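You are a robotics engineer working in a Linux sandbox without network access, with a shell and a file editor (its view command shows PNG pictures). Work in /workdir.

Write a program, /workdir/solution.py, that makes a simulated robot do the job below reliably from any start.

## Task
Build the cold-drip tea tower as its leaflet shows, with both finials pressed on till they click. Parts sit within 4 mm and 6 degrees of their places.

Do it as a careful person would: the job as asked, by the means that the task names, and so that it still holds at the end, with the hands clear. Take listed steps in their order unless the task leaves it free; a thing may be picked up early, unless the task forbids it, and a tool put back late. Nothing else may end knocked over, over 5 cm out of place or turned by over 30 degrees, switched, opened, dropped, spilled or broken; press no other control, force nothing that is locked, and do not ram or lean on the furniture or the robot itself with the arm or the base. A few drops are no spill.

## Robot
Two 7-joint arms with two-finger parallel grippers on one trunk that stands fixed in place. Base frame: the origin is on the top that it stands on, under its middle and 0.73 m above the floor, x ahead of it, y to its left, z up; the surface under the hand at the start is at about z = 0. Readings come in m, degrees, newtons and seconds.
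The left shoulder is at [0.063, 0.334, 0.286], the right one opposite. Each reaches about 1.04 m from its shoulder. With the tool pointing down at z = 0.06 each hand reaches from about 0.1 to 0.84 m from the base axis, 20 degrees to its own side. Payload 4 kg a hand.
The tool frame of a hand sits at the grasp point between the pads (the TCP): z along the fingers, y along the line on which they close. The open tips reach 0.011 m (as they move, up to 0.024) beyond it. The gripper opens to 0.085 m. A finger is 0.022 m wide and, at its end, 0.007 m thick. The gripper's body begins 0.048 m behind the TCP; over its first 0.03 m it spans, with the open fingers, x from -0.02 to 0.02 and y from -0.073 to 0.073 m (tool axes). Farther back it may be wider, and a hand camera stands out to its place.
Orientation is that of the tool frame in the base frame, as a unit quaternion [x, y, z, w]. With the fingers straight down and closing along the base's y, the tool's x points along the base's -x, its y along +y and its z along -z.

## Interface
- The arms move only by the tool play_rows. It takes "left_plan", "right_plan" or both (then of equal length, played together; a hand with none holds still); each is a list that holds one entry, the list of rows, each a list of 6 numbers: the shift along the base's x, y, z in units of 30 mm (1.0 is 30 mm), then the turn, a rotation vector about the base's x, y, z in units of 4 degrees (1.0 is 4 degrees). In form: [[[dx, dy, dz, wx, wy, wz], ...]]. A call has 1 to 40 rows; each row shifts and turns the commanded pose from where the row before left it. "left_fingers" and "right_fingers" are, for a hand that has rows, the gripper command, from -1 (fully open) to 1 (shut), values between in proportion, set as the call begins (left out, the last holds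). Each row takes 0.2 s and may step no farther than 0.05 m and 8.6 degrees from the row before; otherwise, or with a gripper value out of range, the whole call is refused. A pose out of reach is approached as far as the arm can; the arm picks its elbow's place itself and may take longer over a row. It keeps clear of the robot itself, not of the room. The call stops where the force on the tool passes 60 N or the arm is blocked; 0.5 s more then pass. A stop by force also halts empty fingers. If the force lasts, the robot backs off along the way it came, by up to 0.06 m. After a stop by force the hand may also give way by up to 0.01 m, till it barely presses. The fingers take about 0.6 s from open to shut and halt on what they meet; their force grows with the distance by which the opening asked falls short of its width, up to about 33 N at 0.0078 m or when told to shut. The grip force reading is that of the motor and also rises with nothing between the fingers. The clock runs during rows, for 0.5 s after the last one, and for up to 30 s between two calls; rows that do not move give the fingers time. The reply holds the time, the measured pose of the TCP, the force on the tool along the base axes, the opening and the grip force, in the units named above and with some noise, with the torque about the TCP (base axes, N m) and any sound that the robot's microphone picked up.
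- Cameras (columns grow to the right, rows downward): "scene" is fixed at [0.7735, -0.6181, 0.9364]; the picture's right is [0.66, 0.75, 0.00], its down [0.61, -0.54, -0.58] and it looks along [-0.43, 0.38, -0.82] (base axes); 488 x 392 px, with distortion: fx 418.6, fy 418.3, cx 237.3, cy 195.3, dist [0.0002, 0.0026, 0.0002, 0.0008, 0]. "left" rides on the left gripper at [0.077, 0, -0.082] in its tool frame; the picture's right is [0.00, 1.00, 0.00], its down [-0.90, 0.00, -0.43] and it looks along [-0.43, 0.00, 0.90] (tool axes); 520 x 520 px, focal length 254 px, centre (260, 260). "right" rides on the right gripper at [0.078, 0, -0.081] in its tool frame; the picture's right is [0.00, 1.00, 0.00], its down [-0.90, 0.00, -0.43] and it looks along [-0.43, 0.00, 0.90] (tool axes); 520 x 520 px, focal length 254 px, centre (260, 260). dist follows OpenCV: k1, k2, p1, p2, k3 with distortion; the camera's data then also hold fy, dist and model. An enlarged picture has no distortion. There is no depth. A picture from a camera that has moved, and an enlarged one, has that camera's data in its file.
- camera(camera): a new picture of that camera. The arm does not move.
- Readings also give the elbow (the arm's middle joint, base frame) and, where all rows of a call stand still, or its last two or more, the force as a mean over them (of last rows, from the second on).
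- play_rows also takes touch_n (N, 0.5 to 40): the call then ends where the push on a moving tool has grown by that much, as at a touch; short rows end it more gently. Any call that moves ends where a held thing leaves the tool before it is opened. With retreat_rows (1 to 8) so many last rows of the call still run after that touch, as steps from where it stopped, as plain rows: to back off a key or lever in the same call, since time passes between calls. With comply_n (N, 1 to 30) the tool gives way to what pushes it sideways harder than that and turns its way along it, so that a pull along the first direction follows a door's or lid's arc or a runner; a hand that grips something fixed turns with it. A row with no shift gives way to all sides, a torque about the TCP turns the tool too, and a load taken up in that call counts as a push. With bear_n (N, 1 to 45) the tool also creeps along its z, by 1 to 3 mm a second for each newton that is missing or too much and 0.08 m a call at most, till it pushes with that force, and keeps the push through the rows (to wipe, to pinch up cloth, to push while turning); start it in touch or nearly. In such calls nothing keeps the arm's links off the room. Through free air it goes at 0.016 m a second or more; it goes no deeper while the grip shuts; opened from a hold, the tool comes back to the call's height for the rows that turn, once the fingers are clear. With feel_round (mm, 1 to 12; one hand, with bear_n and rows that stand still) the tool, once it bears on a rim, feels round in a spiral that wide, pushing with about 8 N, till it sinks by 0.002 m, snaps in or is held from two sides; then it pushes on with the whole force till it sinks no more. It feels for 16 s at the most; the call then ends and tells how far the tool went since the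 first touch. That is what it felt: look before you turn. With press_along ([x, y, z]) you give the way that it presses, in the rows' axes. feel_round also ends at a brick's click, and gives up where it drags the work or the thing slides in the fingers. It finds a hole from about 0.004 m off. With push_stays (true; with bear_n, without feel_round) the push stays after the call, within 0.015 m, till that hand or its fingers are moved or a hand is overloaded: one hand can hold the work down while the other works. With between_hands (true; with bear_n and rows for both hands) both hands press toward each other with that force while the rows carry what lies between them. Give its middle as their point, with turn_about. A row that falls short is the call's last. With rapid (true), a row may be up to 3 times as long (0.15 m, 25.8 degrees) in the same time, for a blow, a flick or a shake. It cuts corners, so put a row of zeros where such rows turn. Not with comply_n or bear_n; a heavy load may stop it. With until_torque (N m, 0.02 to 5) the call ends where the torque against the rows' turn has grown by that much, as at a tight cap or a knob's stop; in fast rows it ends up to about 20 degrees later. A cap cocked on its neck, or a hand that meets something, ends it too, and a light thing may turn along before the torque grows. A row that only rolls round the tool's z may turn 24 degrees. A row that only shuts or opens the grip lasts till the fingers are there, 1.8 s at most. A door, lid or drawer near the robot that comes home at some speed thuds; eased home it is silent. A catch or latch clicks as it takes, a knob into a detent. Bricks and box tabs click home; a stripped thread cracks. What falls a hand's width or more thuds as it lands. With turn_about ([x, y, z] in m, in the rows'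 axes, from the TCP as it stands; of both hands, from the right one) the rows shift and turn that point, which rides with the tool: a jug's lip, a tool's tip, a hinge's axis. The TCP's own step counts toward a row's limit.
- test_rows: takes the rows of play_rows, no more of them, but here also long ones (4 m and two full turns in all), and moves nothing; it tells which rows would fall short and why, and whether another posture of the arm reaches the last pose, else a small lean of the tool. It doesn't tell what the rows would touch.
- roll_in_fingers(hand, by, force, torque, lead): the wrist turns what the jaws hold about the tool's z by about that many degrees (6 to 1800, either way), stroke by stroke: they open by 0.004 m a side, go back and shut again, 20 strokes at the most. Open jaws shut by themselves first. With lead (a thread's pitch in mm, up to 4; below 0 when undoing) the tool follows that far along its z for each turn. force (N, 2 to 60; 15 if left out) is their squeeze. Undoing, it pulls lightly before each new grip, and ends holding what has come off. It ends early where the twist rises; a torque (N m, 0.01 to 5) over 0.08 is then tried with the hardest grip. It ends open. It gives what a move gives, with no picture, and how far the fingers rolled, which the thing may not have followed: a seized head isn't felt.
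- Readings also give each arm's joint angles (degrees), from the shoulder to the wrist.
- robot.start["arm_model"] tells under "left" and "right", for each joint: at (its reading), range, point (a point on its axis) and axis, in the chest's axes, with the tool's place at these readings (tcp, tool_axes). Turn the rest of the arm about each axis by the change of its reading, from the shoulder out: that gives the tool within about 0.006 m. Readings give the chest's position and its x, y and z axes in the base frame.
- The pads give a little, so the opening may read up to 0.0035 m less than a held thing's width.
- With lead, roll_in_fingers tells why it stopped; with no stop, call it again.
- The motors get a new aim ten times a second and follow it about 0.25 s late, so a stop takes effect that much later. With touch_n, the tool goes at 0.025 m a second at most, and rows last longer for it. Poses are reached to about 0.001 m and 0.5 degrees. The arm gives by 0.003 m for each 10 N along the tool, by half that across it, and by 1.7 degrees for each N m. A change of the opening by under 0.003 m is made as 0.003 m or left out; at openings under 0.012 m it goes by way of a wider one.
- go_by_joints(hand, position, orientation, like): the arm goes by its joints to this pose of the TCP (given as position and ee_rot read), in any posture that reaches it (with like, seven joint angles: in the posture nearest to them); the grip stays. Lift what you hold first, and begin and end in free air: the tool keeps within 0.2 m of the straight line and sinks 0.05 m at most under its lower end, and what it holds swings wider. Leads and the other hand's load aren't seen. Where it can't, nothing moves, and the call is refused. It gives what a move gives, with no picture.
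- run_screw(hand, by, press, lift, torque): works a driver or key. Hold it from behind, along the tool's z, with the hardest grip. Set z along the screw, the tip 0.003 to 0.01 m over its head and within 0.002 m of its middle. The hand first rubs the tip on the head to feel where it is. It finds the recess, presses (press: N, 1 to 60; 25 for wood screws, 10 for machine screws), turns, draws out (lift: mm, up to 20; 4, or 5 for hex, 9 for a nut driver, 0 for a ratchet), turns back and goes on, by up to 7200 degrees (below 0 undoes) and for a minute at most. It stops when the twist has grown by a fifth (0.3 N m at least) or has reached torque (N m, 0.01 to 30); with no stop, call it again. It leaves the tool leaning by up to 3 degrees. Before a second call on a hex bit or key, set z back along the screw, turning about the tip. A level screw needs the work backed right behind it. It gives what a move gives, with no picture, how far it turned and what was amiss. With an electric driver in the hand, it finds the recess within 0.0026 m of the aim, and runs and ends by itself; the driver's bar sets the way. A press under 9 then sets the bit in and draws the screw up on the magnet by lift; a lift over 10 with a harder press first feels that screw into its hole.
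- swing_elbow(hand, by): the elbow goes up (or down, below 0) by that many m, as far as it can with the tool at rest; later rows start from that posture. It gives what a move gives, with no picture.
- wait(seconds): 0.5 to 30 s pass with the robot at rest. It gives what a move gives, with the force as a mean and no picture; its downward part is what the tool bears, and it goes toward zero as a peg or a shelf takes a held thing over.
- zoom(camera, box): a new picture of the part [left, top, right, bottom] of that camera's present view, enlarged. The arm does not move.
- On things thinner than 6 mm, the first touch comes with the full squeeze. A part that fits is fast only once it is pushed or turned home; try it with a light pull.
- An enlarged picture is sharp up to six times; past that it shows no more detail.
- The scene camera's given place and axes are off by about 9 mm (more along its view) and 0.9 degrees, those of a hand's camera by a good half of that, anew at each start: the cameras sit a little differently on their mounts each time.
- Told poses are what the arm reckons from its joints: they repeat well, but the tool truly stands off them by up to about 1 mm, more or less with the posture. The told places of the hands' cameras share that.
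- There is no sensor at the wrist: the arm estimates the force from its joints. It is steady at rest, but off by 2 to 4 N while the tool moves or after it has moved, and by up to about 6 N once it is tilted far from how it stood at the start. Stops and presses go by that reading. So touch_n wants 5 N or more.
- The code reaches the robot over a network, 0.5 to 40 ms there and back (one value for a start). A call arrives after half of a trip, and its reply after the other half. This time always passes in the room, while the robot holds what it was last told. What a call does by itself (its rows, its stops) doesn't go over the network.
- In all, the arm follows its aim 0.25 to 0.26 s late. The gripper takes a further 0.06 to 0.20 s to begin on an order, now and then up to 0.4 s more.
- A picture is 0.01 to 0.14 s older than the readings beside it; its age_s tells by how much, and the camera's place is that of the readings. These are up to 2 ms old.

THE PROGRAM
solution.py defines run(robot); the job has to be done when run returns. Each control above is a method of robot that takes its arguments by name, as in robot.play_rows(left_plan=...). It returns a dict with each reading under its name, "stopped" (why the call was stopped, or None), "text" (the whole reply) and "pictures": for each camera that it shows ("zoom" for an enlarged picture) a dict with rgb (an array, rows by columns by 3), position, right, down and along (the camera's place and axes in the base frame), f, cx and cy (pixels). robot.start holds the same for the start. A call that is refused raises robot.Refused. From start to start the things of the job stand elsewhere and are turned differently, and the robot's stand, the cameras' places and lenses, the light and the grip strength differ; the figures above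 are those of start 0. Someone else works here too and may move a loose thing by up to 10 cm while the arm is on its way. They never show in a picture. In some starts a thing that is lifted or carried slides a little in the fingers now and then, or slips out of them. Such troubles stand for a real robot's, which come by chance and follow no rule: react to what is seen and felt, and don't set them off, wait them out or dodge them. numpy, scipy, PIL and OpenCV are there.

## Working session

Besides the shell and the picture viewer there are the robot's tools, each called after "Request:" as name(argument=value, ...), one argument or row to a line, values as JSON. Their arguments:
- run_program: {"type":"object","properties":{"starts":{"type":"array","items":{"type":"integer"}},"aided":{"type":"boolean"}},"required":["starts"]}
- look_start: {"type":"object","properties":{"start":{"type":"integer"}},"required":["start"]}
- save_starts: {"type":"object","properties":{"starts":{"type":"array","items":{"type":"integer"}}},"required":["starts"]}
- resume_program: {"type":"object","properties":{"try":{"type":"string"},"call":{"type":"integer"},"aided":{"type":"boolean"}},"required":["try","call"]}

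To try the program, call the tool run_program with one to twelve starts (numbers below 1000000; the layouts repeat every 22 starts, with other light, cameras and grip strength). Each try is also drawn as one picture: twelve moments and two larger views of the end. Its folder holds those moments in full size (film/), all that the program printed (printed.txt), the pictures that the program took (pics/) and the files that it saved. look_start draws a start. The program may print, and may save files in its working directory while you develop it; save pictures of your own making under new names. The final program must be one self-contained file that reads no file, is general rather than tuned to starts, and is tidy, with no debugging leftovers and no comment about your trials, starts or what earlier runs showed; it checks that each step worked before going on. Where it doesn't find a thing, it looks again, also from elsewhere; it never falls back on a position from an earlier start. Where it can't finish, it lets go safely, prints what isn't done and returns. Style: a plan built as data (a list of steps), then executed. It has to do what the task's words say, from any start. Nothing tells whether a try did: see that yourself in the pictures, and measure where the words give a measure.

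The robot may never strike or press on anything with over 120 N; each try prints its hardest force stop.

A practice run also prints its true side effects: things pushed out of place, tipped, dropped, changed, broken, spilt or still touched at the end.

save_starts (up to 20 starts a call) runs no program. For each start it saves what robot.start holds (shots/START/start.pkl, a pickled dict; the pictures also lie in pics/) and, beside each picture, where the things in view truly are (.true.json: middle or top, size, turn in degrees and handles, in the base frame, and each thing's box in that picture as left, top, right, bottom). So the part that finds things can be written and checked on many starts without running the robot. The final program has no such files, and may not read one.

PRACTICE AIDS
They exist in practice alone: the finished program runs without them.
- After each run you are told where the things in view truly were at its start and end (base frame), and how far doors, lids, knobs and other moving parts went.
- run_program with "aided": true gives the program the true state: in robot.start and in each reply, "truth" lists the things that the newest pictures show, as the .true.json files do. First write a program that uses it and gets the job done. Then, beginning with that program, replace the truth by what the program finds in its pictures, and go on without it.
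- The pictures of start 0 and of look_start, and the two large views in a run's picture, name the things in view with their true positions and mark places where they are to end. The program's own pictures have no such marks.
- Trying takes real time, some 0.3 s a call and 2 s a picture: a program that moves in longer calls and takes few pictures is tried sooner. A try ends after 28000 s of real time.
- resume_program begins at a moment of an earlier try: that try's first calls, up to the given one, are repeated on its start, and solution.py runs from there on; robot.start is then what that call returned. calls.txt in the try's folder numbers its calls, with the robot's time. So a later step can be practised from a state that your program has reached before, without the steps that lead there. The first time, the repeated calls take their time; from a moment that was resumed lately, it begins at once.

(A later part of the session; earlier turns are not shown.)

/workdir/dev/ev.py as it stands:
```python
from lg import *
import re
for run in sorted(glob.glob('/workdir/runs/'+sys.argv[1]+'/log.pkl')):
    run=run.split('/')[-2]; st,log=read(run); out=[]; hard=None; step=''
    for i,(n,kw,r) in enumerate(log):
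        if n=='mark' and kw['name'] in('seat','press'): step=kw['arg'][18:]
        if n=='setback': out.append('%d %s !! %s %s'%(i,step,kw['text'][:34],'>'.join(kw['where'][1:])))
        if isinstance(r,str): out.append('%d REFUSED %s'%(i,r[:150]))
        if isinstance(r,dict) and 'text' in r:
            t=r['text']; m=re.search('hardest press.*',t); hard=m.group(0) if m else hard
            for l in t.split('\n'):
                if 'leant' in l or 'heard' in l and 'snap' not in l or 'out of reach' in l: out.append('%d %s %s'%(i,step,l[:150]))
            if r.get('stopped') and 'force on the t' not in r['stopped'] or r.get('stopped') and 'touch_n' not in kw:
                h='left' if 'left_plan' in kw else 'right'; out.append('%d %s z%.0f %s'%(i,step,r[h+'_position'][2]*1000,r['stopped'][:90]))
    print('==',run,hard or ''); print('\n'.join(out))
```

Request:
run_program(
  starts=[400,401,402,403,404,405,406,407,408,409,410,411],
)

```text
start 400: the program ran to its end; ended at 1035 s after 566 calls; force stops 0; side effects: none; picture: runs/048_start400/film.png
truly, at the start (base frame, m): tower base middle [0.301, -0.134, 0.02], turned -116.0 degrees; drip flask middle [0.149, 0.077, 0.04], turned 0.0 degrees; walnut column middle [0.651, -0.218, 0.067], turned 130.0 degrees; brass column middle [0.597, -0.263, 0.059], turned 130.0 degrees; tower shelf middle [0.47, -0.271, 0.021], turned 122.0 degrees; walnut column middle [0.602, -0.16, 0.067], turned 130.0 degrees; brass column middle [0.549, -0.206, 0.059], turned 130.0 degrees; tower shelf middle [0.394, -0.319, 0.021], turned 122.0 degrees; short brew glass middle [0.184, 0.246, 0.032], turned 38.0 degrees; leaf basket middle [0.286, 0.071, 0.024], turned 75.0 degrees; tank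 lid middle [0.403, 0.038, 0.009], turned -46.0 degrees; drip needle middle [0.533, -0.133, 0.071], turned 130.0 degrees; tower finial middle [0.51, -0.052, 0.011], turned 60.0 degrees; tower finial middle [0.166, 0.169, 0.011], turned 84.0 degrees; leaflet middle [0.317, -0.553, 0.133], turned 126.0 degrees; shelf rest middle [0.432, -0.295, 0.008], turned 122.0 degrees
truly, at the end (base frame, m): tower base middle [0.301, -0.134, 0.02], turned -116.0 degrees; drip flask middle [0.302, -0.134, 0.056], turned -41.0 degrees; walnut column middle [0.328, -0.08, 0.083], turned 179.0 degrees; brass column middle [0.275, -0.189, 0.18], turned -165.0 degrees; tower shelf middle [0.301, -0.134, 0.122], turned -116.0 degrees; walnut column middle [0.275, -0.189, 0.083], turned -135.0 degrees; brass column middle [0.327, -0.08, 0.18], turned 134.0 degrees; tower shelf middle [0.302, -0.134, 0.217], turned 64.0 degrees; short brew glass middle [0.301, -0.135, 0.145], turned 87.0 degrees; leaf basket middle [0.3, -0.135, 0.163], turned 50.0 degrees; tall water glass middle [0.303, -0.135, 0.252], turned -139.0 degrees; tank lid middle [0.303, -0.134, 0.299], turned -57.0 degrees; drip needle middle [0.302, -0.134, 0.277], turned 104.0 degrees; tower finial middle [0.327, -0.08, 0.236], turned -59.0 degrees; tower finial middle [0.275, -0.189, 0.236], turned -48.0 degrees; leaflet middle [0.317, -0.553, 0.133], turned 126.0 degrees
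panel 6: seat the finial (first): no clear path for the right hand
panel 6: seat the finial (first): no clear path for the right hand
panel 6: seat the finial (first): no clear path for the right hand
panel 6: seat the finial (first): no clear path for the right hand
panel 6: seat the finial (first): no clear path for the right hand
panel 6: seat the finial (first): no clear path for the right hand
panel 6: seat the finial (first): no clear path for the right hand
panel 6: seat the finial (first): no clear path for the right hand
panel 6: seat the finial (first): no clear path for the right hand
panel 6: seat the finial (first): no clear path for the right hand
panel 6: seat the finial (first): no clear path for the right hand
panel 6: seat the finial (first): no clear path for the right hand
panel 6: seat the finial (first): no clear path for the right hand
The tower is built.
t 1035.2 real 1586

start 401: the program ran to its end; ended at 1000 s after 512 calls; force stops 0; side effects: none; picture: runs/048_start401/film.png
truly, at the start (base frame, m): tower base middle [0.3, 0.144, 0.02], turned 178.0 degrees; drip flask middle [0.027, 0.101, 0.04], turned -12.0 degrees; walnut column middle [0.667, 0.261, 0.067], turned 163.0 degrees; brass column middle [0.647, 0.194, 0.059], turned 163.0 degrees; tower shelf middle [0.591, 0.095, 0.021], turned 169.0 degrees; walnut column middle [0.595, 0.282, 0.067], turned 163.0 degrees; brass column middle [0.575, 0.215, 0.059], turned 163.0 degrees; tower shelf middle [0.574, 0.007, 0.021], turned 169.0 degrees; short brew glass middle [0.065, -0.127, 0.032], turned 50.0 degrees; leaf basket middle [0.172, -0.053, 0.024], turned 57.0 degrees; tall water glass middle [0.262, -0.011, 0.044], turned -169.0 degrees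; tank lid middle [-0.055, 0.201, 0.009], turned 118.0 degrees; drip needle middle [0.523, 0.268, 0.071], turned 163.0 degrees; tower finial middle [0.17, 0.247, 0.011], turned 26.0 degrees; tower finial middle [0.31, 0.266, 0.011], turned -82.0 degrees; leaflet middle [0.536, -0.206, 0.133], turned -170.0 degrees
truly, at the end (base frame, m): tower base middle [0.3, 0.144, 0.02], turned 178.0 degrees; drip flask middle [0.3, 0.144, 0.056], turned -14.0 degrees; walnut column middle [0.24, 0.146, 0.083], turned 87.0 degrees; brass column middle [0.36, 0.142, 0.18], turned 176.0 degrees; tower shelf middle [0.301, 0.144, 0.217], turned 178.0 degrees; walnut column middle [0.36, 0.142, 0.083], turned 147.0 degrees; brass column middle [0.24, 0.146, 0.18], turned 176.0 degrees; tower shelf middle [0.301, 0.144, 0.122], turned 178.0 degrees; short brew glass middle [0.301, 0.144, 0.145], turned 48.0 degrees; leaf basket middle [0.302, 0.145, 0.163], turned 131.0 degrees; tall water glass middle [0.301, 0.143, 0.252], turned -141.0 degrees; tank lid middle [0.301, 0.144, 0.299], turned 11.0 degrees; drip needle middle [0.301, 0.144, 0.277], turned 176.0 degrees; tower finial middle [0.24, 0.146, 0.236], turned -17.0 degrees; tower finial middle [0.36, 0.142, 0.236], turned -105.0 degrees; leaflet middle [0.536, -0.206, 0.133], turned -170.0 degrees
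panel 6: seat the finial (second): no clear path for the right hand
panel 6: seat the finial (second): no clear path for the right hand
The tower is built.
t 1000.4 real 1518

start 402: the program ran to its end; ended at 877 s after 492 calls; force stops 0; side effects: none; picture: runs/048_start402/film.png
truly, at the start (base frame, m): tower base middle [0.35, 0.115, 0.02], turned -175.0 degrees; drip flask middle [0.109, 0.008, 0.04], turned -106.0 degrees; walnut column middle [0.644, 0.307, 0.067], turned 172.0 degrees; brass column middle [0.634, 0.238, 0.059], turned 172.0 degrees; tower shelf middle [0.56, 0.15, 0.021], turned -169.0 degrees; walnut column middle [0.57, 0.318, 0.067], turned 172.0 degrees; brass column middle [0.559, 0.248, 0.059], turned 172.0 degrees; tower shelf middle [0.577, 0.062, 0.021], turned -169.0 degrees; short brew glass middle [0.195, -0.002, 0.032], turned 37.0 degrees; leaf basket middle [0.105, 0.142, 0.024], turned 172.0 degrees; tall water glass middle [0.295, -0.041, 0.044], turned -67.0 degrees; tank lid middle [0.111, -0.172, 0.009], turned -114.0 degrees; drip needle middle [0.5, 0.293, 0.071], turned 172.0 degrees; tower finial middle [0.355, 0.305, 0.011], turned -97.0 degrees; tower finial middle [0.184, 0.268, 0.011], turned -12.0 degrees; leaflet middle [0.452, -0.273, 0.133], turned -172.0 degrees
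truly, at the end (base frame, m): tower base middle [0.35, 0.115, 0.02], turned -175.0 degrees; drip flask middle [0.35, 0.116, 0.056], turned -70.0 degrees; walnut column middle [0.41, 0.12, 0.083], turned 146.0 degrees; brass column middle [0.291, 0.11, 0.18], turned -169.0 degrees; tower shelf middle [0.35, 0.115, 0.217], turned -175.0 degrees; walnut column middle [0.291, 0.11, 0.083], turned 162.0 degrees; brass column middle [0.41, 0.121, 0.18], turned -169.0 degrees; tower shelf middle [0.351, 0.115, 0.122], turned -175.0 degrees; short brew glass middle [0.35, 0.116, 0.145], turned 87.0 degrees; leaf basket middle [0.349, 0.115, 0.163], turned 176.0 degrees; tall water glass middle [0.35, 0.115, 0.252], turned -47.0 degrees; tank lid middle [0.35, 0.115, 0.299], turned 161.0 degrees; drip needle middle [0.35, 0.115, 0.277], turned 131.0 degrees; tower finial middle [0.291, 0.11, 0.236], turned 68.0 degrees; tower finial middle [0.41, 0.121, 0.236], turned -16.0 degrees; leaflet middle [0.452, -0.273, 0.133], turned -172.0 degrees
The tower is built.
t 876.8 real 1349

start 403: the program ran to its end; ended at 924 s after 526 calls; force stops 0; side effects: none; picture: runs/048_start403/film.png
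truly, at the start (base frame, m): tower base middle [0.426, -0.153, 0.02], turned 39.0 degrees; drip flask middle [0.177, -0.195, 0.04], turned -33.0 degrees; walnut column middle [0.659, -0.352, 0.067], turned 126.0 degrees; brass column middle [0.602, -0.394, 0.059], turned 126.0 degrees; tower shelf middle [0.503, -0.423, 0.021], turned 149.0 degrees; walnut column middle [0.614, -0.292, 0.067], turned 126.0 degrees; brass column middle [0.558, -0.333, 0.059], turned 126.0 degrees; tower shelf middle [0.456, -0.5, 0.021], turned 149.0 degrees; short brew glass middle [0.249, 0.097, 0.032], turned 34.0 degrees; leaf basket middle [0.222, -0.065, 0.024], turned 169.0 degrees; tall water glass middle [0.291, -0.001, 0.044], turned 6.0 degrees; tank lid middle [0.258, -0.243, 0.009], turned 45.0 degrees; drip needle middle [0.548, -0.26, 0.071], turned 126.0 degrees; tower finial middle [0.114, -0.028, 0.011], turned -143.0 degrees; tower finial middle [0.152, 0.109, 0.011], turned 46.0 degrees; leaflet middle [0.295, -0.594, 0.133], turned 131.0 degrees
truly, at the end (base frame, m): tower base middle [0.426, -0.153, 0.02], turned 39.0 degrees; drip flask middle [0.426, -0.153, 0.056], turned -70.0 degrees; walnut column middle [0.472, -0.115, 0.083], turned 165.0 degrees; brass column middle [0.38, -0.19, 0.18], turned 180.0 degrees; tower shelf middle [0.425, -0.152, 0.217], turned -141.0 degrees; walnut column middle [0.38, -0.19, 0.083], turned -165.0 degrees; brass column middle [0.472, -0.115, 0.18], turned -150.0 degrees; tower shelf middle [0.426, -0.152, 0.122], turned -141.0 degrees; short brew glass middle [0.427, -0.152, 0.145], turned -2.0 degrees; leaf basket middle [0.428, -0.152, 0.163], turned 118.0 degrees; tall water glass middle [0.425, -0.153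, 0.252], turned 15.0 degrees; tank lid middle [0.424, -0.152, 0.299], turned 69.0 degrees; drip needle middle [0.424, -0.152, 0.277], turned 135.0 degrees; tower finial middle [0.472, -0.115, 0.236], turned 23.0 degrees; tower finial middle [0.38, -0.19, 0.236], turned -59.0 degrees; leaflet middle [0.295, -0.594, 0.133], turned 131.0 degrees
panel 6: seat the finial (first): the finial is not where it was
The tower is built.
t 924.5 real 1466

start 404: the program ran to its end; ended at 868 s after 478 calls; force stops 0; side effects: none; picture: runs/048_start404/film.png
truly, at the start (base frame, m): tower base middle [0.371, 0.09, 0.02], turned -93.0 degrees; drip flask middle [0.423, 0.292, 0.04], turned 24.0 degrees; walnut column middle [0.685, 0.304, 0.067], turned 179.0 degrees; brass column middle [0.684, 0.234, 0.059], turned 179.0 degrees; tower shelf middle [0.592, 0.096, 0.021], turned -178.0 degrees; walnut column middle [0.61, 0.306, 0.067], turned 179.0 degrees; brass column middle [0.609, 0.236, 0.059], turned 179.0 degrees; tower shelf middle [0.595, 0.006, 0.021], turned -178.0 degrees; leaf basket middle [0.304, 0.309, 0.024], turned -154.0 degrees; tall water glass middle [0.186, -0.016, 0.044], turned 91.0 degrees; tank lid middle [0.118, 0.231, 0.009], turned -3.0 degrees; drip needle middle [0.545, 0.272, 0.071], turned 179.0 degrees; tower finial middle [0.266, 0.175, 0.011], turned 139.0 degrees; tower finial middle [0.271, 0.234, 0.011], turned 71.0 degrees; leaflet middle [0.49, -0.189, 0.133], turned -171.0 degrees; column rack middle [0.617, 0.271, 0.033], turned 179.0 degrees
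truly, at the end (base frame, m): tower base middle [0.371, 0.09, 0.02], turned -93.0 degrees; drip flask middle [0.371, 0.089, 0.056], turned -54.0 degrees; walnut column middle [0.367, 0.03, 0.083], turned 131.0 degrees; brass column middle [0.374, 0.15, 0.18], turned 100.0 degrees; tower shelf middle [0.371, 0.09, 0.217], turned -93.0 degrees; walnut column middle [0.375, 0.15, 0.083], turned 71.0 degrees; brass column middle [0.367, 0.03, 0.18], turned 101.0 degrees; tower shelf middle [0.371, 0.091, 0.122], turned -94.0 degrees; short brew glass middle [0.37, 0.091, 0.145], turned 11.0 degrees; leaf basket middle [0.37, 0.091, 0.163], turned -172.0 degrees; tall water glass middle [0.371, 0.091, 0.252], turned 88.0 degrees; tank lid middle [0.37, 0.091, 0.299], turned 173.0 degrees; drip needle middle [0.37, 0.091, 0.277], turned 145.0 degrees; tower finial middle [0.374, 0.15, 0.236], turned -34.0 degrees; tower finial middle [0.367, 0.03, 0.236], turned 85.0 degrees; leaflet middle [0.49, -0.189, 0.133], turned -171.0 degrees
The tower is built.
t 867.7 real 1323

start 405: the program ran to its end; ended at 789 s after 463 calls; force stops 0; side effects: none; picture: runs/048_start405/film.png
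truly, at the start (base frame, m): tower base middle [0.304, -0.201, 0.02], turned 44.0 degrees; drip flask middle [0.428, 0.011, 0.04], turned -28.0 degrees; walnut column middle [0.669, -0.292, 0.067], turned 114.0 degrees; brass column middle [0.605, -0.32, 0.059], turned 114.0 degrees; tower shelf middle [0.454, -0.374, 0.021], turned 143.0 degrees; walnut column middle [0.638, -0.223, 0.067], turned 114.0 degrees; brass column middle [0.574, -0.251, 0.059], turned 114.0 degrees; tower shelf middle [0.4, -0.445, 0.021], turned 143.0 degrees; short brew glass middle [0.147, 0.155, 0.032], turned 14.0 degrees; leaf basket middle [0.252, 0.025, 0.024], turned -39.0 degrees; tall water glass middle [0.056, -0.206, 0.044], turned -2.0 degrees; tank lid middle [0.141, -0.133, 0.009], turned -133.0 degrees; drip needle middle [0.58, -0.178, 0.071], turned 114.0 degrees; tower finial middle [0.508, -0.126, 0.011], turned -23.0 degrees; tower finial middle [0.219, 0.112, 0.011], turned -175.0 degrees; shelf rest middle [0.427, -0.41, 0.008], turned 143.0 degrees
truly, at the end (base frame, m): tower base middle [0.304, -0.201, 0.02], turned 44.0 degrees; drip flask middle [0.304, -0.201, 0.056], turned -74.0 degrees; walnut column middle [0.347, -0.159, 0.083], turned 98.0 degrees; brass column middle [0.261, -0.242, 0.18], turned 158.0 degrees; tower shelf middle [0.305, -0.2, 0.122], turned -136.0 degrees; walnut column middle [0.261, -0.242, 0.083], turned -172.0 degrees; brass column middle [0.347, -0.159, 0.18], turned 113.0 degrees; tower shelf middle [0.305, -0.2, 0.217], turned -136.0 degrees; short brew glass middle [0.305, -0.2, 0.145], turned 28.0 degrees; leaf basket middle [0.305, -0.199, 0.163], turned -70.0 degrees; tall water glass middle [0.305, -0.201,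 0.252], turned 12.0 degrees; tank lid middle [0.304, -0.2, 0.299], turned -119.0 degrees; drip needle middle [0.304, -0.201, 0.277], turned 97.0 degrees; tower finial middle [0.347, -0.159, 0.236], turned 103.0 degrees; tower finial middle [0.261, -0.242, 0.236], turned -74.0 degrees; leaflet middle [0.258, -0.573, 0.133], turned 138.0 degrees
The tower is built.
t 789.3 real 1273

start 406: the program ran to its end; ended at 1095 s after 589 calls; force stops 0; side effects: none; picture: runs/048_start406/film.png
truly, at the start (base frame, m): tower base middle [0.384, -0.138, 0.02], turned -143.0 degrees; drip flask middle [0.403, 0.089, 0.04], turned 47.0 degrees; walnut column middle [0.681, -0.312, 0.067], turned 113.0 degrees; brass column middle [0.616, -0.34, 0.059], turned 113.0 degrees; tower shelf middle [0.423, -0.338, 0.021], turned 137.0 degrees; walnut column middle [0.652, -0.243, 0.067], turned 113.0 degrees; brass column middle [0.587, -0.271, 0.059], turned 113.0 degrees; tower shelf middle [0.362, -0.404, 0.021], turned 137.0 degrees; short brew glass middle [0.184, -0.221, 0.032], turned -34.0 degrees; leaf basket middle [0.182, 0.191, 0.024], turned -69.0 degrees; tall water glass middle [0.071, -0.142, 0.044], turned 155.0 degrees; tank lid middle [0.297, -0.039, 0.009], turned 153.0 degrees; drip needle middle [0.594, -0.197, 0.071], turned 113.0 degrees; tower finial middle [0.32, 0.117, 0.011], turned -131.0 degrees; tower finial middle [0.494, -0.021, 0.011], turned 17.0 degrees; leaflet middle [0.278, -0.566, 0.133], turned 135.0 degrees
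truly, at the end (base frame, m): tower base middle [0.384, -0.138, 0.02], turned -143.0 degrees; drip flask middle [0.384, -0.138, 0.056], turned 39.0 degrees; walnut column middle [0.432, -0.102, 0.083], turned 150.0 degrees; brass column middle [0.337, -0.174, 0.18], turned -180.0 degrees; tower shelf middle [0.385, -0.137, 0.122], turned -143.0 degrees; walnut column middle [0.337, -0.174, 0.083], turned 172.0 degrees; brass column middle [0.432, -0.102, 0.18], turned 105.0 degrees; tower shelf middle [0.386, -0.138, 0.217], turned -143.0 degrees; short brew glass middle [0.385, -0.137, 0.145], turned -132.0 degrees; leaf basket middle [0.384, -0.137, 0.163], turned -88.0 degrees; tall water glass middle [0.386, -0.139, 0.252], turned 87.0 degrees; tank lid middle [0.385, -0.139, 0.299], turned 86.0 degrees; drip needle middle [0.385, -0.139, 0.277], turned 135.0 degrees; tower finial middle [0.337, -0.174, 0.236], turned 9.0 degrees; tower finial middle [0.432, -0.102, 0.236], turned -87.0 degrees; leaflet middle [0.278, -0.566, 0.133], turned 135.0 degrees
panel 2: seat the walnut column (first): the walnut column has slipped down in the fingers
panel 6: seat the shelf: the shelf has slipped down in the fingers
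panel 6: seat the shelf: the shelf is not where it was
panel 6: seat the shelf: the shelf had to be dragged into the open
panel 6: seat the shelf: the shelf had to be dragged into the open
The tower is built.
t 1095.4 real 1551

start 407: the program ran to its end; ended at 914 s after 511 calls; force stops 0; side effects: none; picture: runs/048_start407/film.png
truly, at the start (base frame, m): tower base middle [0.39, -0.21, 0.02], turned -126.0 degrees; drip flask middle [0.183, -0.254, 0.04], turned 135.0 degrees; walnut column middle [0.673, -0.333, 0.067], turned 123.0 degrees; brass column middle [0.615, -0.372, 0.059], turned 123.0 degrees; tower shelf middle [0.481, -0.401, 0.021], turned 143.0 degrees; walnut column middle [0.632, -0.27, 0.067], turned 123.0 degrees; brass column middle [0.574, -0.309, 0.059], turned 123.0 degrees; tower shelf middle [0.427, -0.473, 0.021], turned 143.0 degrees; short brew glass middle [0.267, -0.148, 0.032], turned -87.0 degrees; leaf basket middle [0.175, 0.039, 0.024], turned -119.0 degrees; tall water glass middle [0.102, -0.177, 0.044], turned -177.0 degrees; tank lid middle [0.247, -0.342, 0.009], turned -84.0 degrees; drip needle middle [0.567, -0.235, 0.071], turned 123.0 degrees; tower finial middle [0.418, -0.038, 0.011], turned 38.0 degrees; tower finial middle [0.236, -0.072, 0.011], turned -86.0 degrees; leaflet middle [0.23, -0.62, 0.133], turned 136.0 degrees
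truly, at the end (base frame, m): tower base middle [0.39, -0.21, 0.02], turned -126.0 degrees; drip flask middle [0.39, -0.211, 0.056], turned 144.0 degrees; walnut column middle [0.425, -0.162, 0.083], turned 177.0 degrees; brass column middle [0.355, -0.259, 0.18], turned -167.0 degrees; tower shelf middle [0.39, -0.211, 0.217], turned -126.0 degrees; walnut column middle [0.355, -0.259, 0.083], turned -153.0 degrees; brass column middle [0.425, -0.162, 0.18], turned -136.0 degrees; tower shelf middle [0.391, -0.21, 0.122], turned -126.0 degrees; short brew glass middle [0.39, -0.21, 0.145], turned -78.0 degrees; leaf basket middle [0.391, -0.21, 0.163], turned 96.0 degrees; tall water glass middle [0.39, -0.212, 0.252], turned -139.0 degrees; tank lid middle [0.39, -0.213, 0.299], turned -38.0 degrees; drip needle middle [0.39, -0.213, 0.277], turned 133.0 degrees; tower finial middle [0.425, -0.162, 0.236], turned 27.0 degrees; tower finial middle [0.355, -0.259, 0.236], turned -83.0 degrees; leaflet middle [0.23, -0.62, 0.133], turned 136.0 degrees
panel 4: seat the leaf basket: the leaf basket is not where it was
panel 6: seat the finial (second): the finial has slipped down in the fingers
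panel 6: seat the finial (second): the finial is not where it was
The tower is built.
t 913.9 real 1378

start 408: the program ran to its end; ended at 931 s after 502 calls; force stops 0; side effects: none; picture: runs/048_start408/film.png
truly, at the start (base frame, m): tower base middle [0.342, -0.175, 0.02], turned -29.0 degrees; drip flask middle [0.392, -0.01, 0.04], turned -166.0 degrees; walnut column middle [0.642, -0.335, 0.067], turned 139.0 degrees; brass column middle [0.596, -0.388, 0.059], turned 139.0 degrees; tower shelf middle [0.477, -0.389, 0.021], turned 137.0 degrees; walnut column middle [0.586, -0.286, 0.067], turned 139.0 degrees; brass column middle [0.54, -0.339, 0.059], turned 139.0 degrees; tower shelf middle [0.416, -0.455, 0.021], turned 137.0 degrees; short brew glass middle [0.194, 0.094, 0.032], turned -150.0 degrees; leaf basket middle [0.149, 0.18, 0.024], turned 34.0 degrees; tall water glass middle [0.033, -0.217, 0.044], turned -122.0 degrees; tank lid middle [0.202, -0.06, 0.009], turned -33.0 degrees; drip needle middle [0.514, -0.269, 0.071], turned 139.0 degrees; tower finial middle [0.226, 0.027, 0.011], turned 22.0 degrees; tower finial middle [0.118, -0.158, 0.011], turned -68.0 degrees; leaflet middle [0.352, -0.641, 0.133], turned 139.0 degrees
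truly, at the end (base frame, m): tower base middle [0.342, -0.175, 0.02], turned -29.0 degrees; drip flask middle [0.342, -0.176, 0.056], turned 180.0 degrees; walnut column middle [0.289, -0.147, 0.083], turned 81.0 degrees; brass column middle [0.394, -0.204, 0.18], turned 111.0 degrees; tower shelf middle [0.341, -0.175, 0.217], turned 151.0 degrees; walnut column middle [0.394, -0.204, 0.083], turned 125.0 degrees; brass column middle [0.289, -0.146, 0.18], turned 141.0 degrees; tower shelf middle [0.342, -0.176, 0.122], turned 151.0 degrees; short brew glass middle [0.342, -0.175, 0.145], turned 151.0 degrees; leaf basket middle [0.343, -0.175, 0.163], turned 20.0 degrees; tall water glass middle [0.342, -0.175, 0.252], turned 89.0 degrees; tank lid middle [0.342, -0.175, 0.299], turned -91.0 degrees; drip needle middle [0.342, -0.175, 0.277], turned 156.0 degrees; tower finial middle [0.394, -0.204, 0.236], turned 6.0 degrees; tower finial middle [0.289, -0.146, 0.236], turned -62.0 degrees; leaflet middle [0.352, -0.641, 0.133], turned 139.0 degrees
panel 6: seat the finial (second): the finial is not where it was
The tower is built.
t 931.1 real 1448

start 409: the program ran to its end; ended at 798 s after 459 calls; force stops 0; side effects: none; picture: runs/048_start409/film.png
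truly, at the start (base frame, m): tower base middle [0.38, 0.069, 0.02], turned 6.0 degrees; drip flask middle [0.318, 0.255, 0.04], turned 170.0 degrees; walnut column middle [0.618, 0.29, 0.067], turned 172.0 degrees; brass column middle [0.608, 0.221, 0.059], turned 172.0 degrees; tower shelf middle [0.587, 0.082, 0.021], turned -171.0 degrees; walnut column middle [0.544, 0.301, 0.067], turned 172.0 degrees; brass column middle [0.534, 0.232, 0.059], turned 172.0 degrees; tower shelf middle [0.602, -0.007, 0.021], turned -171.0 degrees; short brew glass middle [-0.069, 0.118, 0.032], turned -124.0 degrees; leaf basket middle [0.213, 0.116, 0.024], turned 175.0 degrees; tall water glass middle [0.231, -0.102, 0.044], turned -77.0 degrees; tank lid middle [0.142, 0.199, 0.009], turned 157.0 degrees; drip needle middle [0.475, 0.276, 0.071], turned 172.0 degrees; tower finial middle [0.152, 0.323, 0.011], turned -164.0 degrees; tower finial middle [0.388, 0.319, 0.011], turned 97.0 degrees; column rack middle [0.546, 0.265, 0.033], turned 172.0 degrees
truly, at the end (base frame, m): tower base middle [0.38, 0.069, 0.02], turned 6.0 degrees; drip flask middle [0.38, 0.069, 0.056], turned 160.0 degrees; walnut column middle [0.44, 0.076, 0.083], turned 133.0 degrees; brass column middle [0.321, 0.063, 0.18], turned -167.0 degrees; tower shelf middle [0.381, 0.07, 0.217], turned -174.0 degrees; walnut column middle [0.321, 0.063, 0.083], turned 162.0 degrees; brass column middle [0.441, 0.076, 0.18], turned -168.0 degrees; tower shelf middle [0.38, 0.07, 0.122], turned -174.0 degrees; short brew glass middle [0.381, 0.069, 0.145], turned -163.0 degrees; leaf basket middle [0.38, 0.07, 0.163], turned -179.0 degrees; tall water glass middle [0.382, 0.07, 0.252], turned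 -41.0 degrees; tank lid middle [0.382, 0.068, 0.299], turned -62.0 degrees; drip needle middle [0.382, 0.069, 0.277], turned 162.0 degrees; tower finial middle [0.321, 0.063, 0.236], turned -25.0 degrees; tower finial middle [0.441, 0.076, 0.236], turned -34.0 degrees; leaflet middle [0.59, -0.191, 0.133], turned -179.0 degrees
The tower is built.
t 798.2 real 1289

start 410: the program ran to its end; ended at 865 s after 479 calls; force stops 0; side effects: none; picture: runs/048_start410/film.png
truly, at the start (base frame, m): tower base middle [0.299, -0.167, 0.02], turned -47.0 degrees; drip flask middle [0.132, 0.211, 0.04], turned 62.0 degrees; walnut column middle [0.681, -0.311, 0.067], turned 138.0 degrees; brass column middle [0.634, -0.363, 0.059], turned 138.0 degrees; tower shelf middle [0.476, -0.378, 0.021], turned 158.0 degrees; walnut column middle [0.625, -0.261, 0.067], turned 138.0 degrees; brass column middle [0.578, -0.314, 0.059], turned 138.0 degrees; tower shelf middle [0.443, -0.462, 0.021], turned 158.0 degrees; short brew glass middle [-0.007, -0.199, 0.032], turned -113.0 degrees; leaf basket middle [0.246, 0.067, 0.024], turned -93.0 degrees; tall water glass middle [0.151, -0.242, 0.044], turned 106.0 degrees; tank lid middle [0.484, -0.046, 0.009], turned 19.0 degrees; drip needle middle [0.553, -0.244, 0.071], turned 138.0 degrees; tower finial middle [0.411, -0.092, 0.011], turned 59.0 degrees; leaflet middle [0.291, -0.58, 0.133], turned 129.0 degrees; shelf rest middle [0.46, -0.42, 0.008], turned 158.0 degrees
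truly, at the end (base frame, m): tower base middle [0.299, -0.167, 0.02], turned -47.0 degrees; drip flask middle [0.299, -0.167, 0.056], turned 106.0 degrees; walnut column middle [0.258, -0.123, 0.083], turned 167.0 degrees; brass column middle [0.34, -0.21, 0.18], turned 92.0 degrees; tower shelf middle [0.299, -0.166, 0.217], turned 134.0 degrees; walnut column middle [0.34, -0.21, 0.083], turned 122.0 degrees; brass column middle [0.258, -0.124, 0.18], turned -58.0 degrees; tower shelf middle [0.299, -0.166, 0.122], turned 133.0 degrees; short brew glass middle [0.298, -0.166, 0.145], turned 112.0 degrees; leaf basket middle [0.298, -0.166, 0.163], turned -124.0 degrees; tall water glass middle [0.299, -0.166, 0.252], turned 90.0 degrees; tank lid middle [0.299, -0.166, 0.299], turned 2.0 degrees; drip needle middle [0.299, -0.166, 0.277], turned 121.0 degrees; tower finial middle [0.34, -0.21, 0.236], turned -33.0 degrees; tower finial middle [0.258, -0.124, 0.236], turned -47.0 degrees; leaflet middle [0.291, -0.58, 0.133], turned 129.0 degrees
The tower is built.
t 865.3 real 1390

start 411: the program ran to its end; ended at 850 s after 471 calls; force stops 0; side effects: none; picture: runs/048_start411/film.png
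truly, at the start (base frame, m): tower base middle [0.405, -0.043, 0.02], turned 65.0 degrees; drip flask middle [0.37, -0.247, 0.04], turned 48.0 degrees; walnut column middle [0.652, -0.237, 0.067], turned 142.0 degrees; brass column middle [0.609, -0.293, 0.059], turned 142.0 degrees; tower shelf middle [0.503, -0.321, 0.021], turned 137.0 degrees; walnut column middle [0.592, -0.191, 0.067], turned 142.0 degrees; brass column middle [0.549, -0.247, 0.059], turned 142.0 degrees; tower shelf middle [0.441, -0.386, 0.021], turned 137.0 degrees; leaf basket middle [0.181, -0.21, 0.024], turned 73.0 degrees; tall water glass middle [0.29, -0.158, 0.044], turned 43.0 degrees; tank lid middle [0.177, 0.12, 0.009], turned -16.0 degrees; drip needle middle [0.519, -0.179, 0.071], turned 142.0 degrees; tower finial middle [0.261, 0.045, 0.011], turned 95.0 degrees; tower finial middle [0.339, 0.07, 0.011], turned 69.0 degrees; leaflet middle [0.385, -0.611, 0.133], turned 132.0 degrees; shelf rest middle [0.472, -0.354, 0.008], turned 137.0 degrees
truly, at the end (base frame, m): tower base middle [0.405, -0.043, 0.02], turned 65.0 degrees; drip flask middle [0.404, -0.043, 0.056], turned 38.0 degrees; walnut column middle [0.43, 0.011, 0.083], turned -167.0 degrees; brass column middle [0.379, -0.097, 0.18], turned -152.0 degrees; tower shelf middle [0.405, -0.042, 0.122], turned -115.0 degrees; walnut column middle [0.379, -0.097, 0.083], turned -168.0 degrees; brass column middle [0.43, 0.011, 0.18], turned -123.0 degrees; tower shelf middle [0.405, -0.044, 0.217], turned -115.0 degrees; short brew glass middle [0.405, -0.043, 0.145], turned 154.0 degrees; leaf basket middle [0.406, -0.043, 0.163], turned 92.0 degrees; tall water glass middle [0.405, -0.044, 0.252],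 turned 63.0 degrees; tank lid middle [0.405, -0.045, 0.299], turned 19.0 degrees; drip needle middle [0.405, -0.044, 0.277], turned 147.0 degrees; tower finial middle [0.43, 0.011, 0.236], turned -102.0 degrees; tower finial middle [0.379, -0.097, 0.236], turned 23.0 degrees; leaflet middle [0.385, -0.611, 0.133], turned 132.0 degrees
The tower is built.
t 849.6 real 1315
```

```bash
cd /workdir/dev; python ev.py '048_*' 2>&1 | cut -c1-220 | head -60; python lg.py 048_start400 2>&1 | grep -n "setback\|mark" | tail -70 | cut -c1-200
```

```text
== 048_start400 
761 finial (first) right hand out of reach, approached as far as the arm can: row 1
762 finial (first) right hand out of reach, approached as far as the arm can: row 1
763 finial (first) right hand out of reach, approached as far as the arm can: row 1
810 finial (first) right hand out of reach, approached as far as the arm can: row 1
811 finial (first) !! no clear path for the right hand fetch>shift>put_down>go>refuse
815 finial (first) right hand out of reach, approached as far as the arm can: row 1
816 finial (first) right hand out of reach, approached as far as the arm can: row 1
817 finial (first) right hand out of reach, approached as far as the arm can: row 1
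818 finial (first) !! no clear path for the right hand put_back>put_down>go>refuse
822 REFUSED it found no way there; nothing moved
823 finial (first) right hand out of reach, approached as far as the arm can: row 1
824 finial (first) right hand out of reach, approached as far as the arm can: row 1
825 finial (first) right hand out of reach, approached as far as the arm can: row 1
826 finial (first) !! no clear path for the right hand put_back>put_down>go>refuse
829 REFUSED it found no way there; nothing moved
830 finial (first) right hand out of reach, approached as far as the arm can: row 1
831 finial (first) right hand out of reach, approached as far as the arm can: row 1
832 finial (first) right hand out of reach, approached as far as the arm can: row 1
833 finial (first) !! no clear path for the right hand put_back>put_down>go>refuse
836 REFUSED it found no way there; nothing moved
837 finial (first) right hand out of reach, approached as far as the arm can: row 1
838 finial (first) right hand out of reach, approached as far as the arm can: row 1
839 finial (first) right hand out of reach, approached as far as the arm can: row 1
840 finial (first) !! no clear path for the right hand put_back>put_down>go>refuse
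843 REFUSED it found no way there; nothing moved
844 finial (first) right hand out of reach, approached as far as the arm can: row 1
845 finial (first) right hand out of reach, approached as far as the arm can: row 1
846 finial (first) right hand out of reach, approached as far as the arm can: row 1
847 finial (first) !! no clear path for the right hand put_back>put_down>go>refuse
850 REFUSED it found no way there; nothing moved
851 finial (first) right hand out of reach, approached as far as the arm can: row 1
852 finial (first) right hand out of reach, approached as far as the arm can: row 1
853 finial (first) right hand out of reach, approached as far as the arm can: row 1
854 finial (first) !! no clear path for the right hand put_back>put_down>go>refuse
857 REFUSED it found no way there; nothing moved
858 finial (first) right hand out of reach, approached as far as the arm can: row 1
859 finial (first) right hand out of reach, approached as far as the arm can: row 1
860 finial (first) right hand out of reach, approached as far as the arm can: row 1
861 finial (first) !! no clear path for the right hand put_back>put_down>go>refuse
864 REFUSED it found no way there; nothing moved
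865 finial (first) right hand out of reach, approached as far as the arm can: row 1
866 finial (first) right hand out of reach, approached as far as the arm can: row 1
867 finial (first) right hand out of reach, approached as far as the arm can: row 1
868 finial (first) !! no clear path for the right hand put_back>put_down>go>refuse
871 REFUSED it found no way there; nothing moved
872 finial (first) right hand out of reach, approached as far as the arm can: row 1
873 finial (first) right hand out of reach, approached as far as the arm can: row 1
874 finial (first) right hand out of reach, approached as far as the arm can: row 1
875 finial (first) !! no clear path for the right hand put_back>put_down>go>refuse
878 REFUSED it found no way there; nothing moved
879 finial (first) right hand out of reach, approached as far as the arm can: row 1
880 finial (first) right hand out of reach, approached as far as the arm can: row 1
881 finial (first) right hand out of reach, approached as far as the arm can: row 1
882 finial (first) !! no clear path for the right hand put_back>put_down>go>refuse
885 REFUSED it found no way there; nothing moved
886 finial (first) right hand out of reach, approached as far as the arm can: row 1
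887 finial (first) right hand out of reach, approached as far as the arm can: row 1
888 finial (first) right hand out of reach, approached as far as the arm can: row 1
889 finial (first) !! no clear path for the right hand put_back>put_down>go>refuse
```

```bash
cd /workdir/dev; cat src/30_arm.py
```

```text
# ---------------------------------------------------------------- arms: reach and clearance

FULL_OPENING = 85
MAST = [rod([0, 0, 0], [0, 0, 60], 52), box(np.eye(4), [0, 0, 75], (48, 32, 25)),
        box(np.eye(4), [-25, 0, 108], (100, 30, 22)), rod([0, 0, 100], [-230, 0, 1000], 26)]
# The edges of an open finger's pad that the hand's camera sees, in the tool frame.
PAD_LINES = (((11, 49.05, -25), (11, 49.05, 5)), ((11, 43.9, -25), (11, 43.9, 5)), ((-11, 42.5, -24), (-11, 42.5, 4)),
             ((11, 44.5, -26.4), (11, 49, -26.4)), ((-6, 42.5, 11), (6, 42.5, 11)), ((9.5, 44, 9.7), (9.5, 48.5, 9.7)))
# The ranges of the joints: with the elbow up, the third joint being zero, and with the elbow drifting aside.
JOINT_LIMITS = np.array([[-165, 165], [-35, 100], [12, 141], [-150, 150], [12, 114], [-160, 160]])
DRIFT_LIMITS = ((-170, -60, -65, 8, -170, 8, -170), (170, 115, 65, 144, 170, 116, 170))
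DRIFT = 28                        # of the third joint, beyond which the elbow is put up again
# The links as spheres: how far along from the elbow to the wrist or to the shoulder, and the radius.
FOREARM = np.array([(0, 92), (0.2, 70), (0.4, 60), (0.6, 60), (0.8, 60)])
UPPER_ARM = np.array([(0.15, 85), (0.3, 70), (0.45, 62), (0.6, 74), (0.72, 80)])
WRIST = np.array([(-26, 50), (26, 50)])       # along the axis of its bend


def finger_tip(opening):
    """How far the finger tips reach beyond the grasp point."""
    return np.sqrt(57.15 ** 2 - (36.8 - (FULL_OPENING - opening) / 2) ** 2) - 32.7


def hand_spheres(opening):
    """The hand as spheres (x, y, z, radius) in the tool frame."""
    tip, pad = finger_tip(opening), opening / 2
    finger = [(x, pad + 3, tip - 3, 3) for x in (-8, 0, 8)]
    finger += [(x, pad + 7, tip - back, 7) for x in (-5, 5) for back in (14, 24, 34)]
    finger += [(x, y, z, 13) for x in (-7, 7) for y, z in
               ((pad + 9, tip - 49), (pad + 20, tip - 56), (pad / 2 + 38, -68), (56, -86), (26, -63), (8, -61))]
    finger += [(62, 27, -152, 27)]
    body = [(0, 0, z, 44) for z in range(-122, -320, -38)]
    body += [(0, 0, -92, 26), (-38, 0, -96, 20), (-38, 0, -116, 20), (85, 0, -100, 25), (55, 0, -118, 12)]
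    return np.array(body + finger + [(x, -y, z, r) for x, y, z, r in finger], float)


def finger_blocks(tool, opening):
    """The fingers and the palm, as they stand in the way of the hand's camera."""
    tip, pad = finger_tip(opening), opening / 2
    blocks = [box(tool, [0, 0, -100], (38, 50, 37))]
    for side in (-1, 1):
        root, knuckle = np.array([0, side * 12.7, -84]), np.array([0, side * (pad + 7), tip - 51])
        link = rod(root, knuckle, 6.5)
        blocks += [box(tool, [0, side * (pad + 3.7), tip - 19], (11, 3.7, 19)),
                   box(tool, [0, side * (pad + 10), tip - 34], (13.5, 7, 25)),
                   box(tool, [0, side * (pad + 30), tip - 72], (15, 23, 30)),
                   Block(tool @ link.frame, (6.5, 20, link.half[2] + 6))]
    return blocks


def tool_axes(poses):
    """The tool's axes, as columns, at these hand poses."""
    ahead, tilt = level(poses[..., 3]), np.radians(poses[..., 4:5])
    x = ahead * np.cos(tilt) - UP * np.sin(tilt)
    z = -ahead * np.sin(tilt) - UP * np.cos(tilt)
    return np.stack([x, np.cross(z, x), z], -1)


def tool_frame(pose):
    frame = np.eye(4)
    frame[:3, :3], frame[:3, 3] = tool_axes(pose), pose[:3]
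    return frame


def pose_of(frame):
    heading, along = heading_of(frame[:3, 1]) + 90, frame[:3, 2]
    return np.array([*frame[:3, 3], heading, np.degrees(np.arctan2(-along @ level(heading), -along[2]))])


def pose_with(point_in_tool, point, heading, tilt):
    """The hand pose that brings a point of the tool frame to a point of the room."""
    pose = np.array([0, 0, 0, heading, tilt], float)
    pose[:3] = point - tool_axes(pose) @ point_in_tool
    return pose


def straight(start, goal, stride):
    """The poses, a row apart, that lead straight from one pose to another."""
    change = goal - start
    change[3] = wrap(change[3])
    rows = int(max(np.linalg.norm(change[:3]) / stride, np.linalg.norm(change[3:]) / 7)) + 1
    return start + change * np.arange(1, rows + 1)[:, None] / rows


def shifted(poses, shift):
    return poses + np.append(shift, [0, 0])


def raised(poses, height):
    return shifted(poses, UP * height)


def grip_of(pose, thing):
    """A part's frame in the tool frame, once the pads have squared it up and have it midway between them."""
    grip, sideways = np.linalg.inv(tool_frame(pose)) @ thing.frame, np.array([0.0, 1.0, 0.0])
    by_ends = abs(grip[1, 2]) > 0.7
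    height = thing.kind.pinched_at(by_ends)
    pinch = placed(grip, UP * height) * [1, 0, 1]
    y, z = np.copysign(1, grip[1, 1]) * sideways, unit(grip[:3, 2] * [1, 0, 1])
    if by_ends:
        y, z = UP, np.copysign(1, grip[1, 2]) * sideways
    grip[:3] = np.column_stack([np.cross(y, z), y, z, pinch - height * z])
    return grip


def least_gap(points, radii, blocks, skip):
    """The least gap, up to 60, between the blocks and each set of spheres; a few of them tell which sets are near."""
    gap = np.full(len(points), 60.0)
    for block in blocks:
        near = block.distance(points[:, ::skip]).min(1) < 150
        if near.any():
            gap[near] = np.minimum(gap[near], (block.distance(points[near]) - radii).min(1))
    return gap


def hand_gap(poses, hand, blocks):
    """The least gap between the blocks and the spheres of a hand, per pose."""
    return least_gap(poses[:, None, :3] + hand[:, :3] @ tool_axes(poses).transpose(0, 2, 1), hand[:, 3], blocks, 4)


class Arm:
    """One arm: its geometry, where it stands and what it holds."""

    def __init__(self, name, start):
        self.name = name
        model = start["arm_model"][name]
        points = 1000 * (np.array(model["point"] + [model["tcp"]]) + start["chest position"])
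        self.start_points, self.start_axes, self.start_joints = points, np.array(model["axis"]), model["at"]
        self.start_turn = np.transpose(model["tool_axes"])
        self.shoulder = np.array([points[0, 0], points[0, 1], points[1, 2]])
        self.pedestal = [rod(self.shoulder * [1, 1, 0], self.shoulder + UP * 50, 58),
                         rod(self.shoulder - UP * 110, self.shoulder + UP * 65, 85)]
        self.upper, self.fore, self.hand = np.linalg.norm(points[[3, 5, 7]] - points[[1, 3, 5]], axis=1)
        self.sense = -np.sign(model["axis"][0][2])    # the right arm is the left one's mirror image
        self.mount = np.eye(4)                        # how the camera truly sits, against what is told
        self.datum = np.eye(4)                        # brings the camera's told place into line with the tool's
        self.held = None
        self.grip = None                              # the held part's frame in the tool frame
        self.span = None                              # the opening at which that part is held
        self.source = None                            # the pose in which it was gripped
        self.holds_true = False                       # whether that grip is good enough to seat it
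        self.barred = []                              # poses that have not worked out during this step
        self.read(start)
        self.aim = self.frame                         # where the tool was last told to go
        self.camera = np.linalg.inv(self.frame) @ View(start["pictures"][name], self).told
        self.focal = start["pictures"][name]["f"]

    def read(self, reply):
        self.frame = np.eye(4)
        self.frame[:3, :3] = Rotation.from_quat(reply[self.name + "_ee_rot"]).as_matrix()
        self.frame[:3, 3] = 1000 * np.array(reply[self.name + "_position"])
        self.opening = 1000 * reply[self.name + "_opening"]
        self.force = np.array(reply[self.name + "_wrist_force"])
        self.joints = np.array(reply[self.name + "_joint angles"], float)
        if self.held:
            self.held.frame = self.frame @ self.grip

    def take(self, thing):
        """Let a part ride with the tool."""
        self.held, self.grip, self.span = thing, grip_of(self.pose, thing), self.opening
        self.source, self.holds_true = self.pose, thing.grips_true
        thing.frame, thing.views = self.frame @ self.grip, ()

    @property
    def pose(self):
        return pose_of(self.frame)

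    def posture(self, poses):
        """Joint angles (the third is left out: it is zero), elbow and wrist, elbow up."""
        axes = tool_axes(poses)
        wrist = poses[..., :3] - self.hand * axes[..., 2]
        reach = wrist - self.shoulder
        bearing, out = heading_of(reach), np.hypot(reach[..., 0], reach[..., 1])
        cosine = (out ** 2 + reach[..., 2] ** 2 - self.upper ** 2 - self.fore ** 2) / (2 * self.upper * self.fore)
        bend = np.arccos(np.clip(cosine, -1, 1))
        lift = np.arctan2(out, reach[..., 2]) - np.arctan2(self.fore * np.sin(bend),
                                                           self.upper + self.fore * np.cos(bend))
        ahead = level(bearing)
        elbow = self.shoulder + self.upper * (ahead * np.sin(lift)[..., None] + UP * np.cos(lift)[..., None])
        along, side = unit(wrist - elbow), np.cross(UP, ahead)
        turn = np.stack([np.cross(side, along), side, along], -2) @ axes
        angles = np.degrees([lift, bend, np.arctan2(turn[..., 1, 2], turn[..., 0, 2]),
                             np.arccos(np.clip(turn[..., 2, 2], -1, 1)),
                             np.arctan2(-turn[..., 2, 1], turn[..., 2, 0])])
        return np.stack([-bearing, *angles], -1), elbow, wrist

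    def joint_angles(self, pose):
        angles = self.posture(pose)[0]
        return np.insert(angles * [self.sense, 1, 1, self.sense, 1, self.sense], 2, 0)

    def joint_room(self, poses):
        """How far the tightest joint stays from its limit."""
        angles = self.posture(poses)[0]
        return np.minimum(angles - JOINT_LIMITS[:, 0], JOINT_LIMITS[:, 1] - angles).min(-1)

    def chain(self, joints):
        """At these joint angles: a point on each joint's axis and the grasp point, the axes, and the tool's axes."""
        points, axes, turn = self.start_points.copy(), self.start_axes.copy(), self.start_turn
        for i, angle in enumerate(np.radians(joints - self.start_joints)):
            swing = cv2.Rodrigues(axes[i] * angle)[0]
            points[i + 1:] = points[i] + (points[i + 1:] - points[i]) @ swing.T
            axes[i + 1:], turn = axes[i + 1:] @ swing.T, swing @ turn
        return points, axes, turn

    def follow(self, poses):
        """Joint angles and elbow along these poses, taken with the least joint motion, till the posture turns odd."""
        joints, track = self.joints, []
        low, high = np.minimum(DRIFT_LIMITS[0], joints - 3), np.maximum(DRIFT_LIMITS[1], joints + 3)
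        points, axes, turn = self.chain(joints)
        for pose in poses:
            jacobian = np.vstack([np.cross(axes, points[7] - points[:7]).T / 1000, axes.T])
            wanted = np.append((pose[:3] - points[7]) / 1000, cv2.Rodrigues(tool_axes(pose) @ turn.T)[0])
            joints = joints + np.degrees(jacobian.T @ np.linalg.solve(jacobian @ jacobian.T + 1e-5 * np.eye(6), wanted))
            if track and ((joints < low) | (joints > high)).any():
                break
            points, axes, turn = self.chain(joints)
            track.append((joints, points[3]))
        return map(np.array, zip(*track))

    def most_drift(self, joints, pose, blocks):
        """How far the elbow may drift aside at a pose: only a little if that brings the links near to something."""
        aside, up = self.link_gap(np.array([pose, pose]), blocks, [self.chain(joints)[0][3], self.posture(pose)[1]])
        return DRIFT if aside > up - 10 else 8

    def can_unfold(self, joints, pose, hand, blocks):
        """Whether there is room to go from these joint angles to the elbow-up posture, while the hand strays."""
        chains = [self.chain(between) for between in np.linspace(joints, self.joint_angles(pose), 7)]
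        poses = np.array([pose_of(np.column_stack([turn, points[7]])) for points, _, turn in chains])
        elbows = np.array([points[3] for points, _, _ in chains])
        stray = np.linalg.norm(poses[:, :3] - poses[0, :3], axis=1).max()
        return (self.joint_room(pose) > 0 and self.links_pass(poses, blocks, elbows)
                and hand_gap(poses, hand, blocks).min() > min(20 + stray, 50))

    def can_swing(self, joints, pose, blocks):
        """Whether the elbow stands well aside at these joint angles, and has room to swing up with the hand at rest."""
        elbows = np.linspace(self.chain(joints)[0][3], self.posture(pose)[1], 7)
        return np.linalg.norm(elbows[-1] - elbows[0]) > 62 and self.links_pass(np.tile(pose, (7, 1)), blocks, elbows)

    def links_pass(self, poses, blocks, elbows):
        """Whether the links stay clear of the blocks along these poses, or at least come no nearer than at first."""
        gaps = self.link_gap(poses, blocks, elbows)
        return gaps.min() > min(0, gaps[0] - 1)

    def laden(self, opening):
        """The hand and what it holds, as spheres in the tool frame."""
        load = placed(self.grip, surface_points(self.held.kind)) if self.held else np.zeros((0, 3))
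        return np.vstack([hand_spheres(opening), np.column_stack([load, np.zeros(len(load))])])

    def link_gap(self, poses, blocks, elbow=None):
        """The least gap between the blocks and the arm's links, per pose; the elbow is up unless it is given."""
        _, elbow_up, wrist = self.posture(poses)
        elbow = elbow_up if elbow is None else elbow
        bend = unit(np.cross(wrist - elbow, tool_axes(poses)[..., 2]))
        points = [elbow + (wrist - elbow) * t for t in FOREARM[:, 0]] + [wrist + bend * side for side in WRIST[:, 0]]
        points += [elbow + (self.shoulder - elbow) * t for t in UPPER_ARM[:, 0]]
        blocks = [block for block in blocks if block not in self.pedestal]
        return least_gap(np.stack(points, 1), np.vstack([FOREARM, WRIST, UPPER_ARM])[:, 1], blocks, 1)

    def blocks(self, pose):
        """This arm at a pose, as an obstacle for the other one."""
        _, elbow, wrist = self.posture(pose)
        frame = tool_frame(pose)
        return [rod(self.shoulder, elbow + 60 * unit(elbow - self.shoulder), 90),
                rod(elbow, wrist + 50 * unit(wrist - elbow), 90),
                rod(placed(frame, [25, 0, 50]), placed(frame, [25, 0, -350]), 115)]

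    def polar(self, pose):
        """A pose as distance and bearing from the shoulder, z, heading against the bearing, and tilt."""
        out = pose[:2] - self.shoulder[:2]
        return np.array([np.hypot(*out), heading_of(out), pose[2], wrap(pose[3] - heading_of(out)), pose[4]])

    def from_polar(self, polar):
        polar = np.asarray(polar, float)
        place = self.shoulder[:2] + polar[..., :1] * level(polar[..., 1])[..., :2]
        return np.concatenate([place, polar[..., 2:3], polar[..., 1:2] + polar[..., 3:4], polar[..., 4:]], -1)

    def sweep(self, corners):
        """Poses, a row apart, along arcs about the shoulder through these polar corners, with a pause at each."""
        legs = []
        for a, b in itertools.pairwise(corners):
            d = b - a
            length = np.linalg.norm([d[0], np.radians(d[1]) * max(a[0], b[0]), d[2]])
            rows = max(length / 36, np.hypot(d[1] + d[3], d[4]) / 7.5, abs(d[1]) / 7.5)
            legs += [np.linspace(a, b, int(np.ceil(rows)) + 1)] * bool(rows > 0.001)
        return self.from_polar(np.vstack(legs or corners))
```

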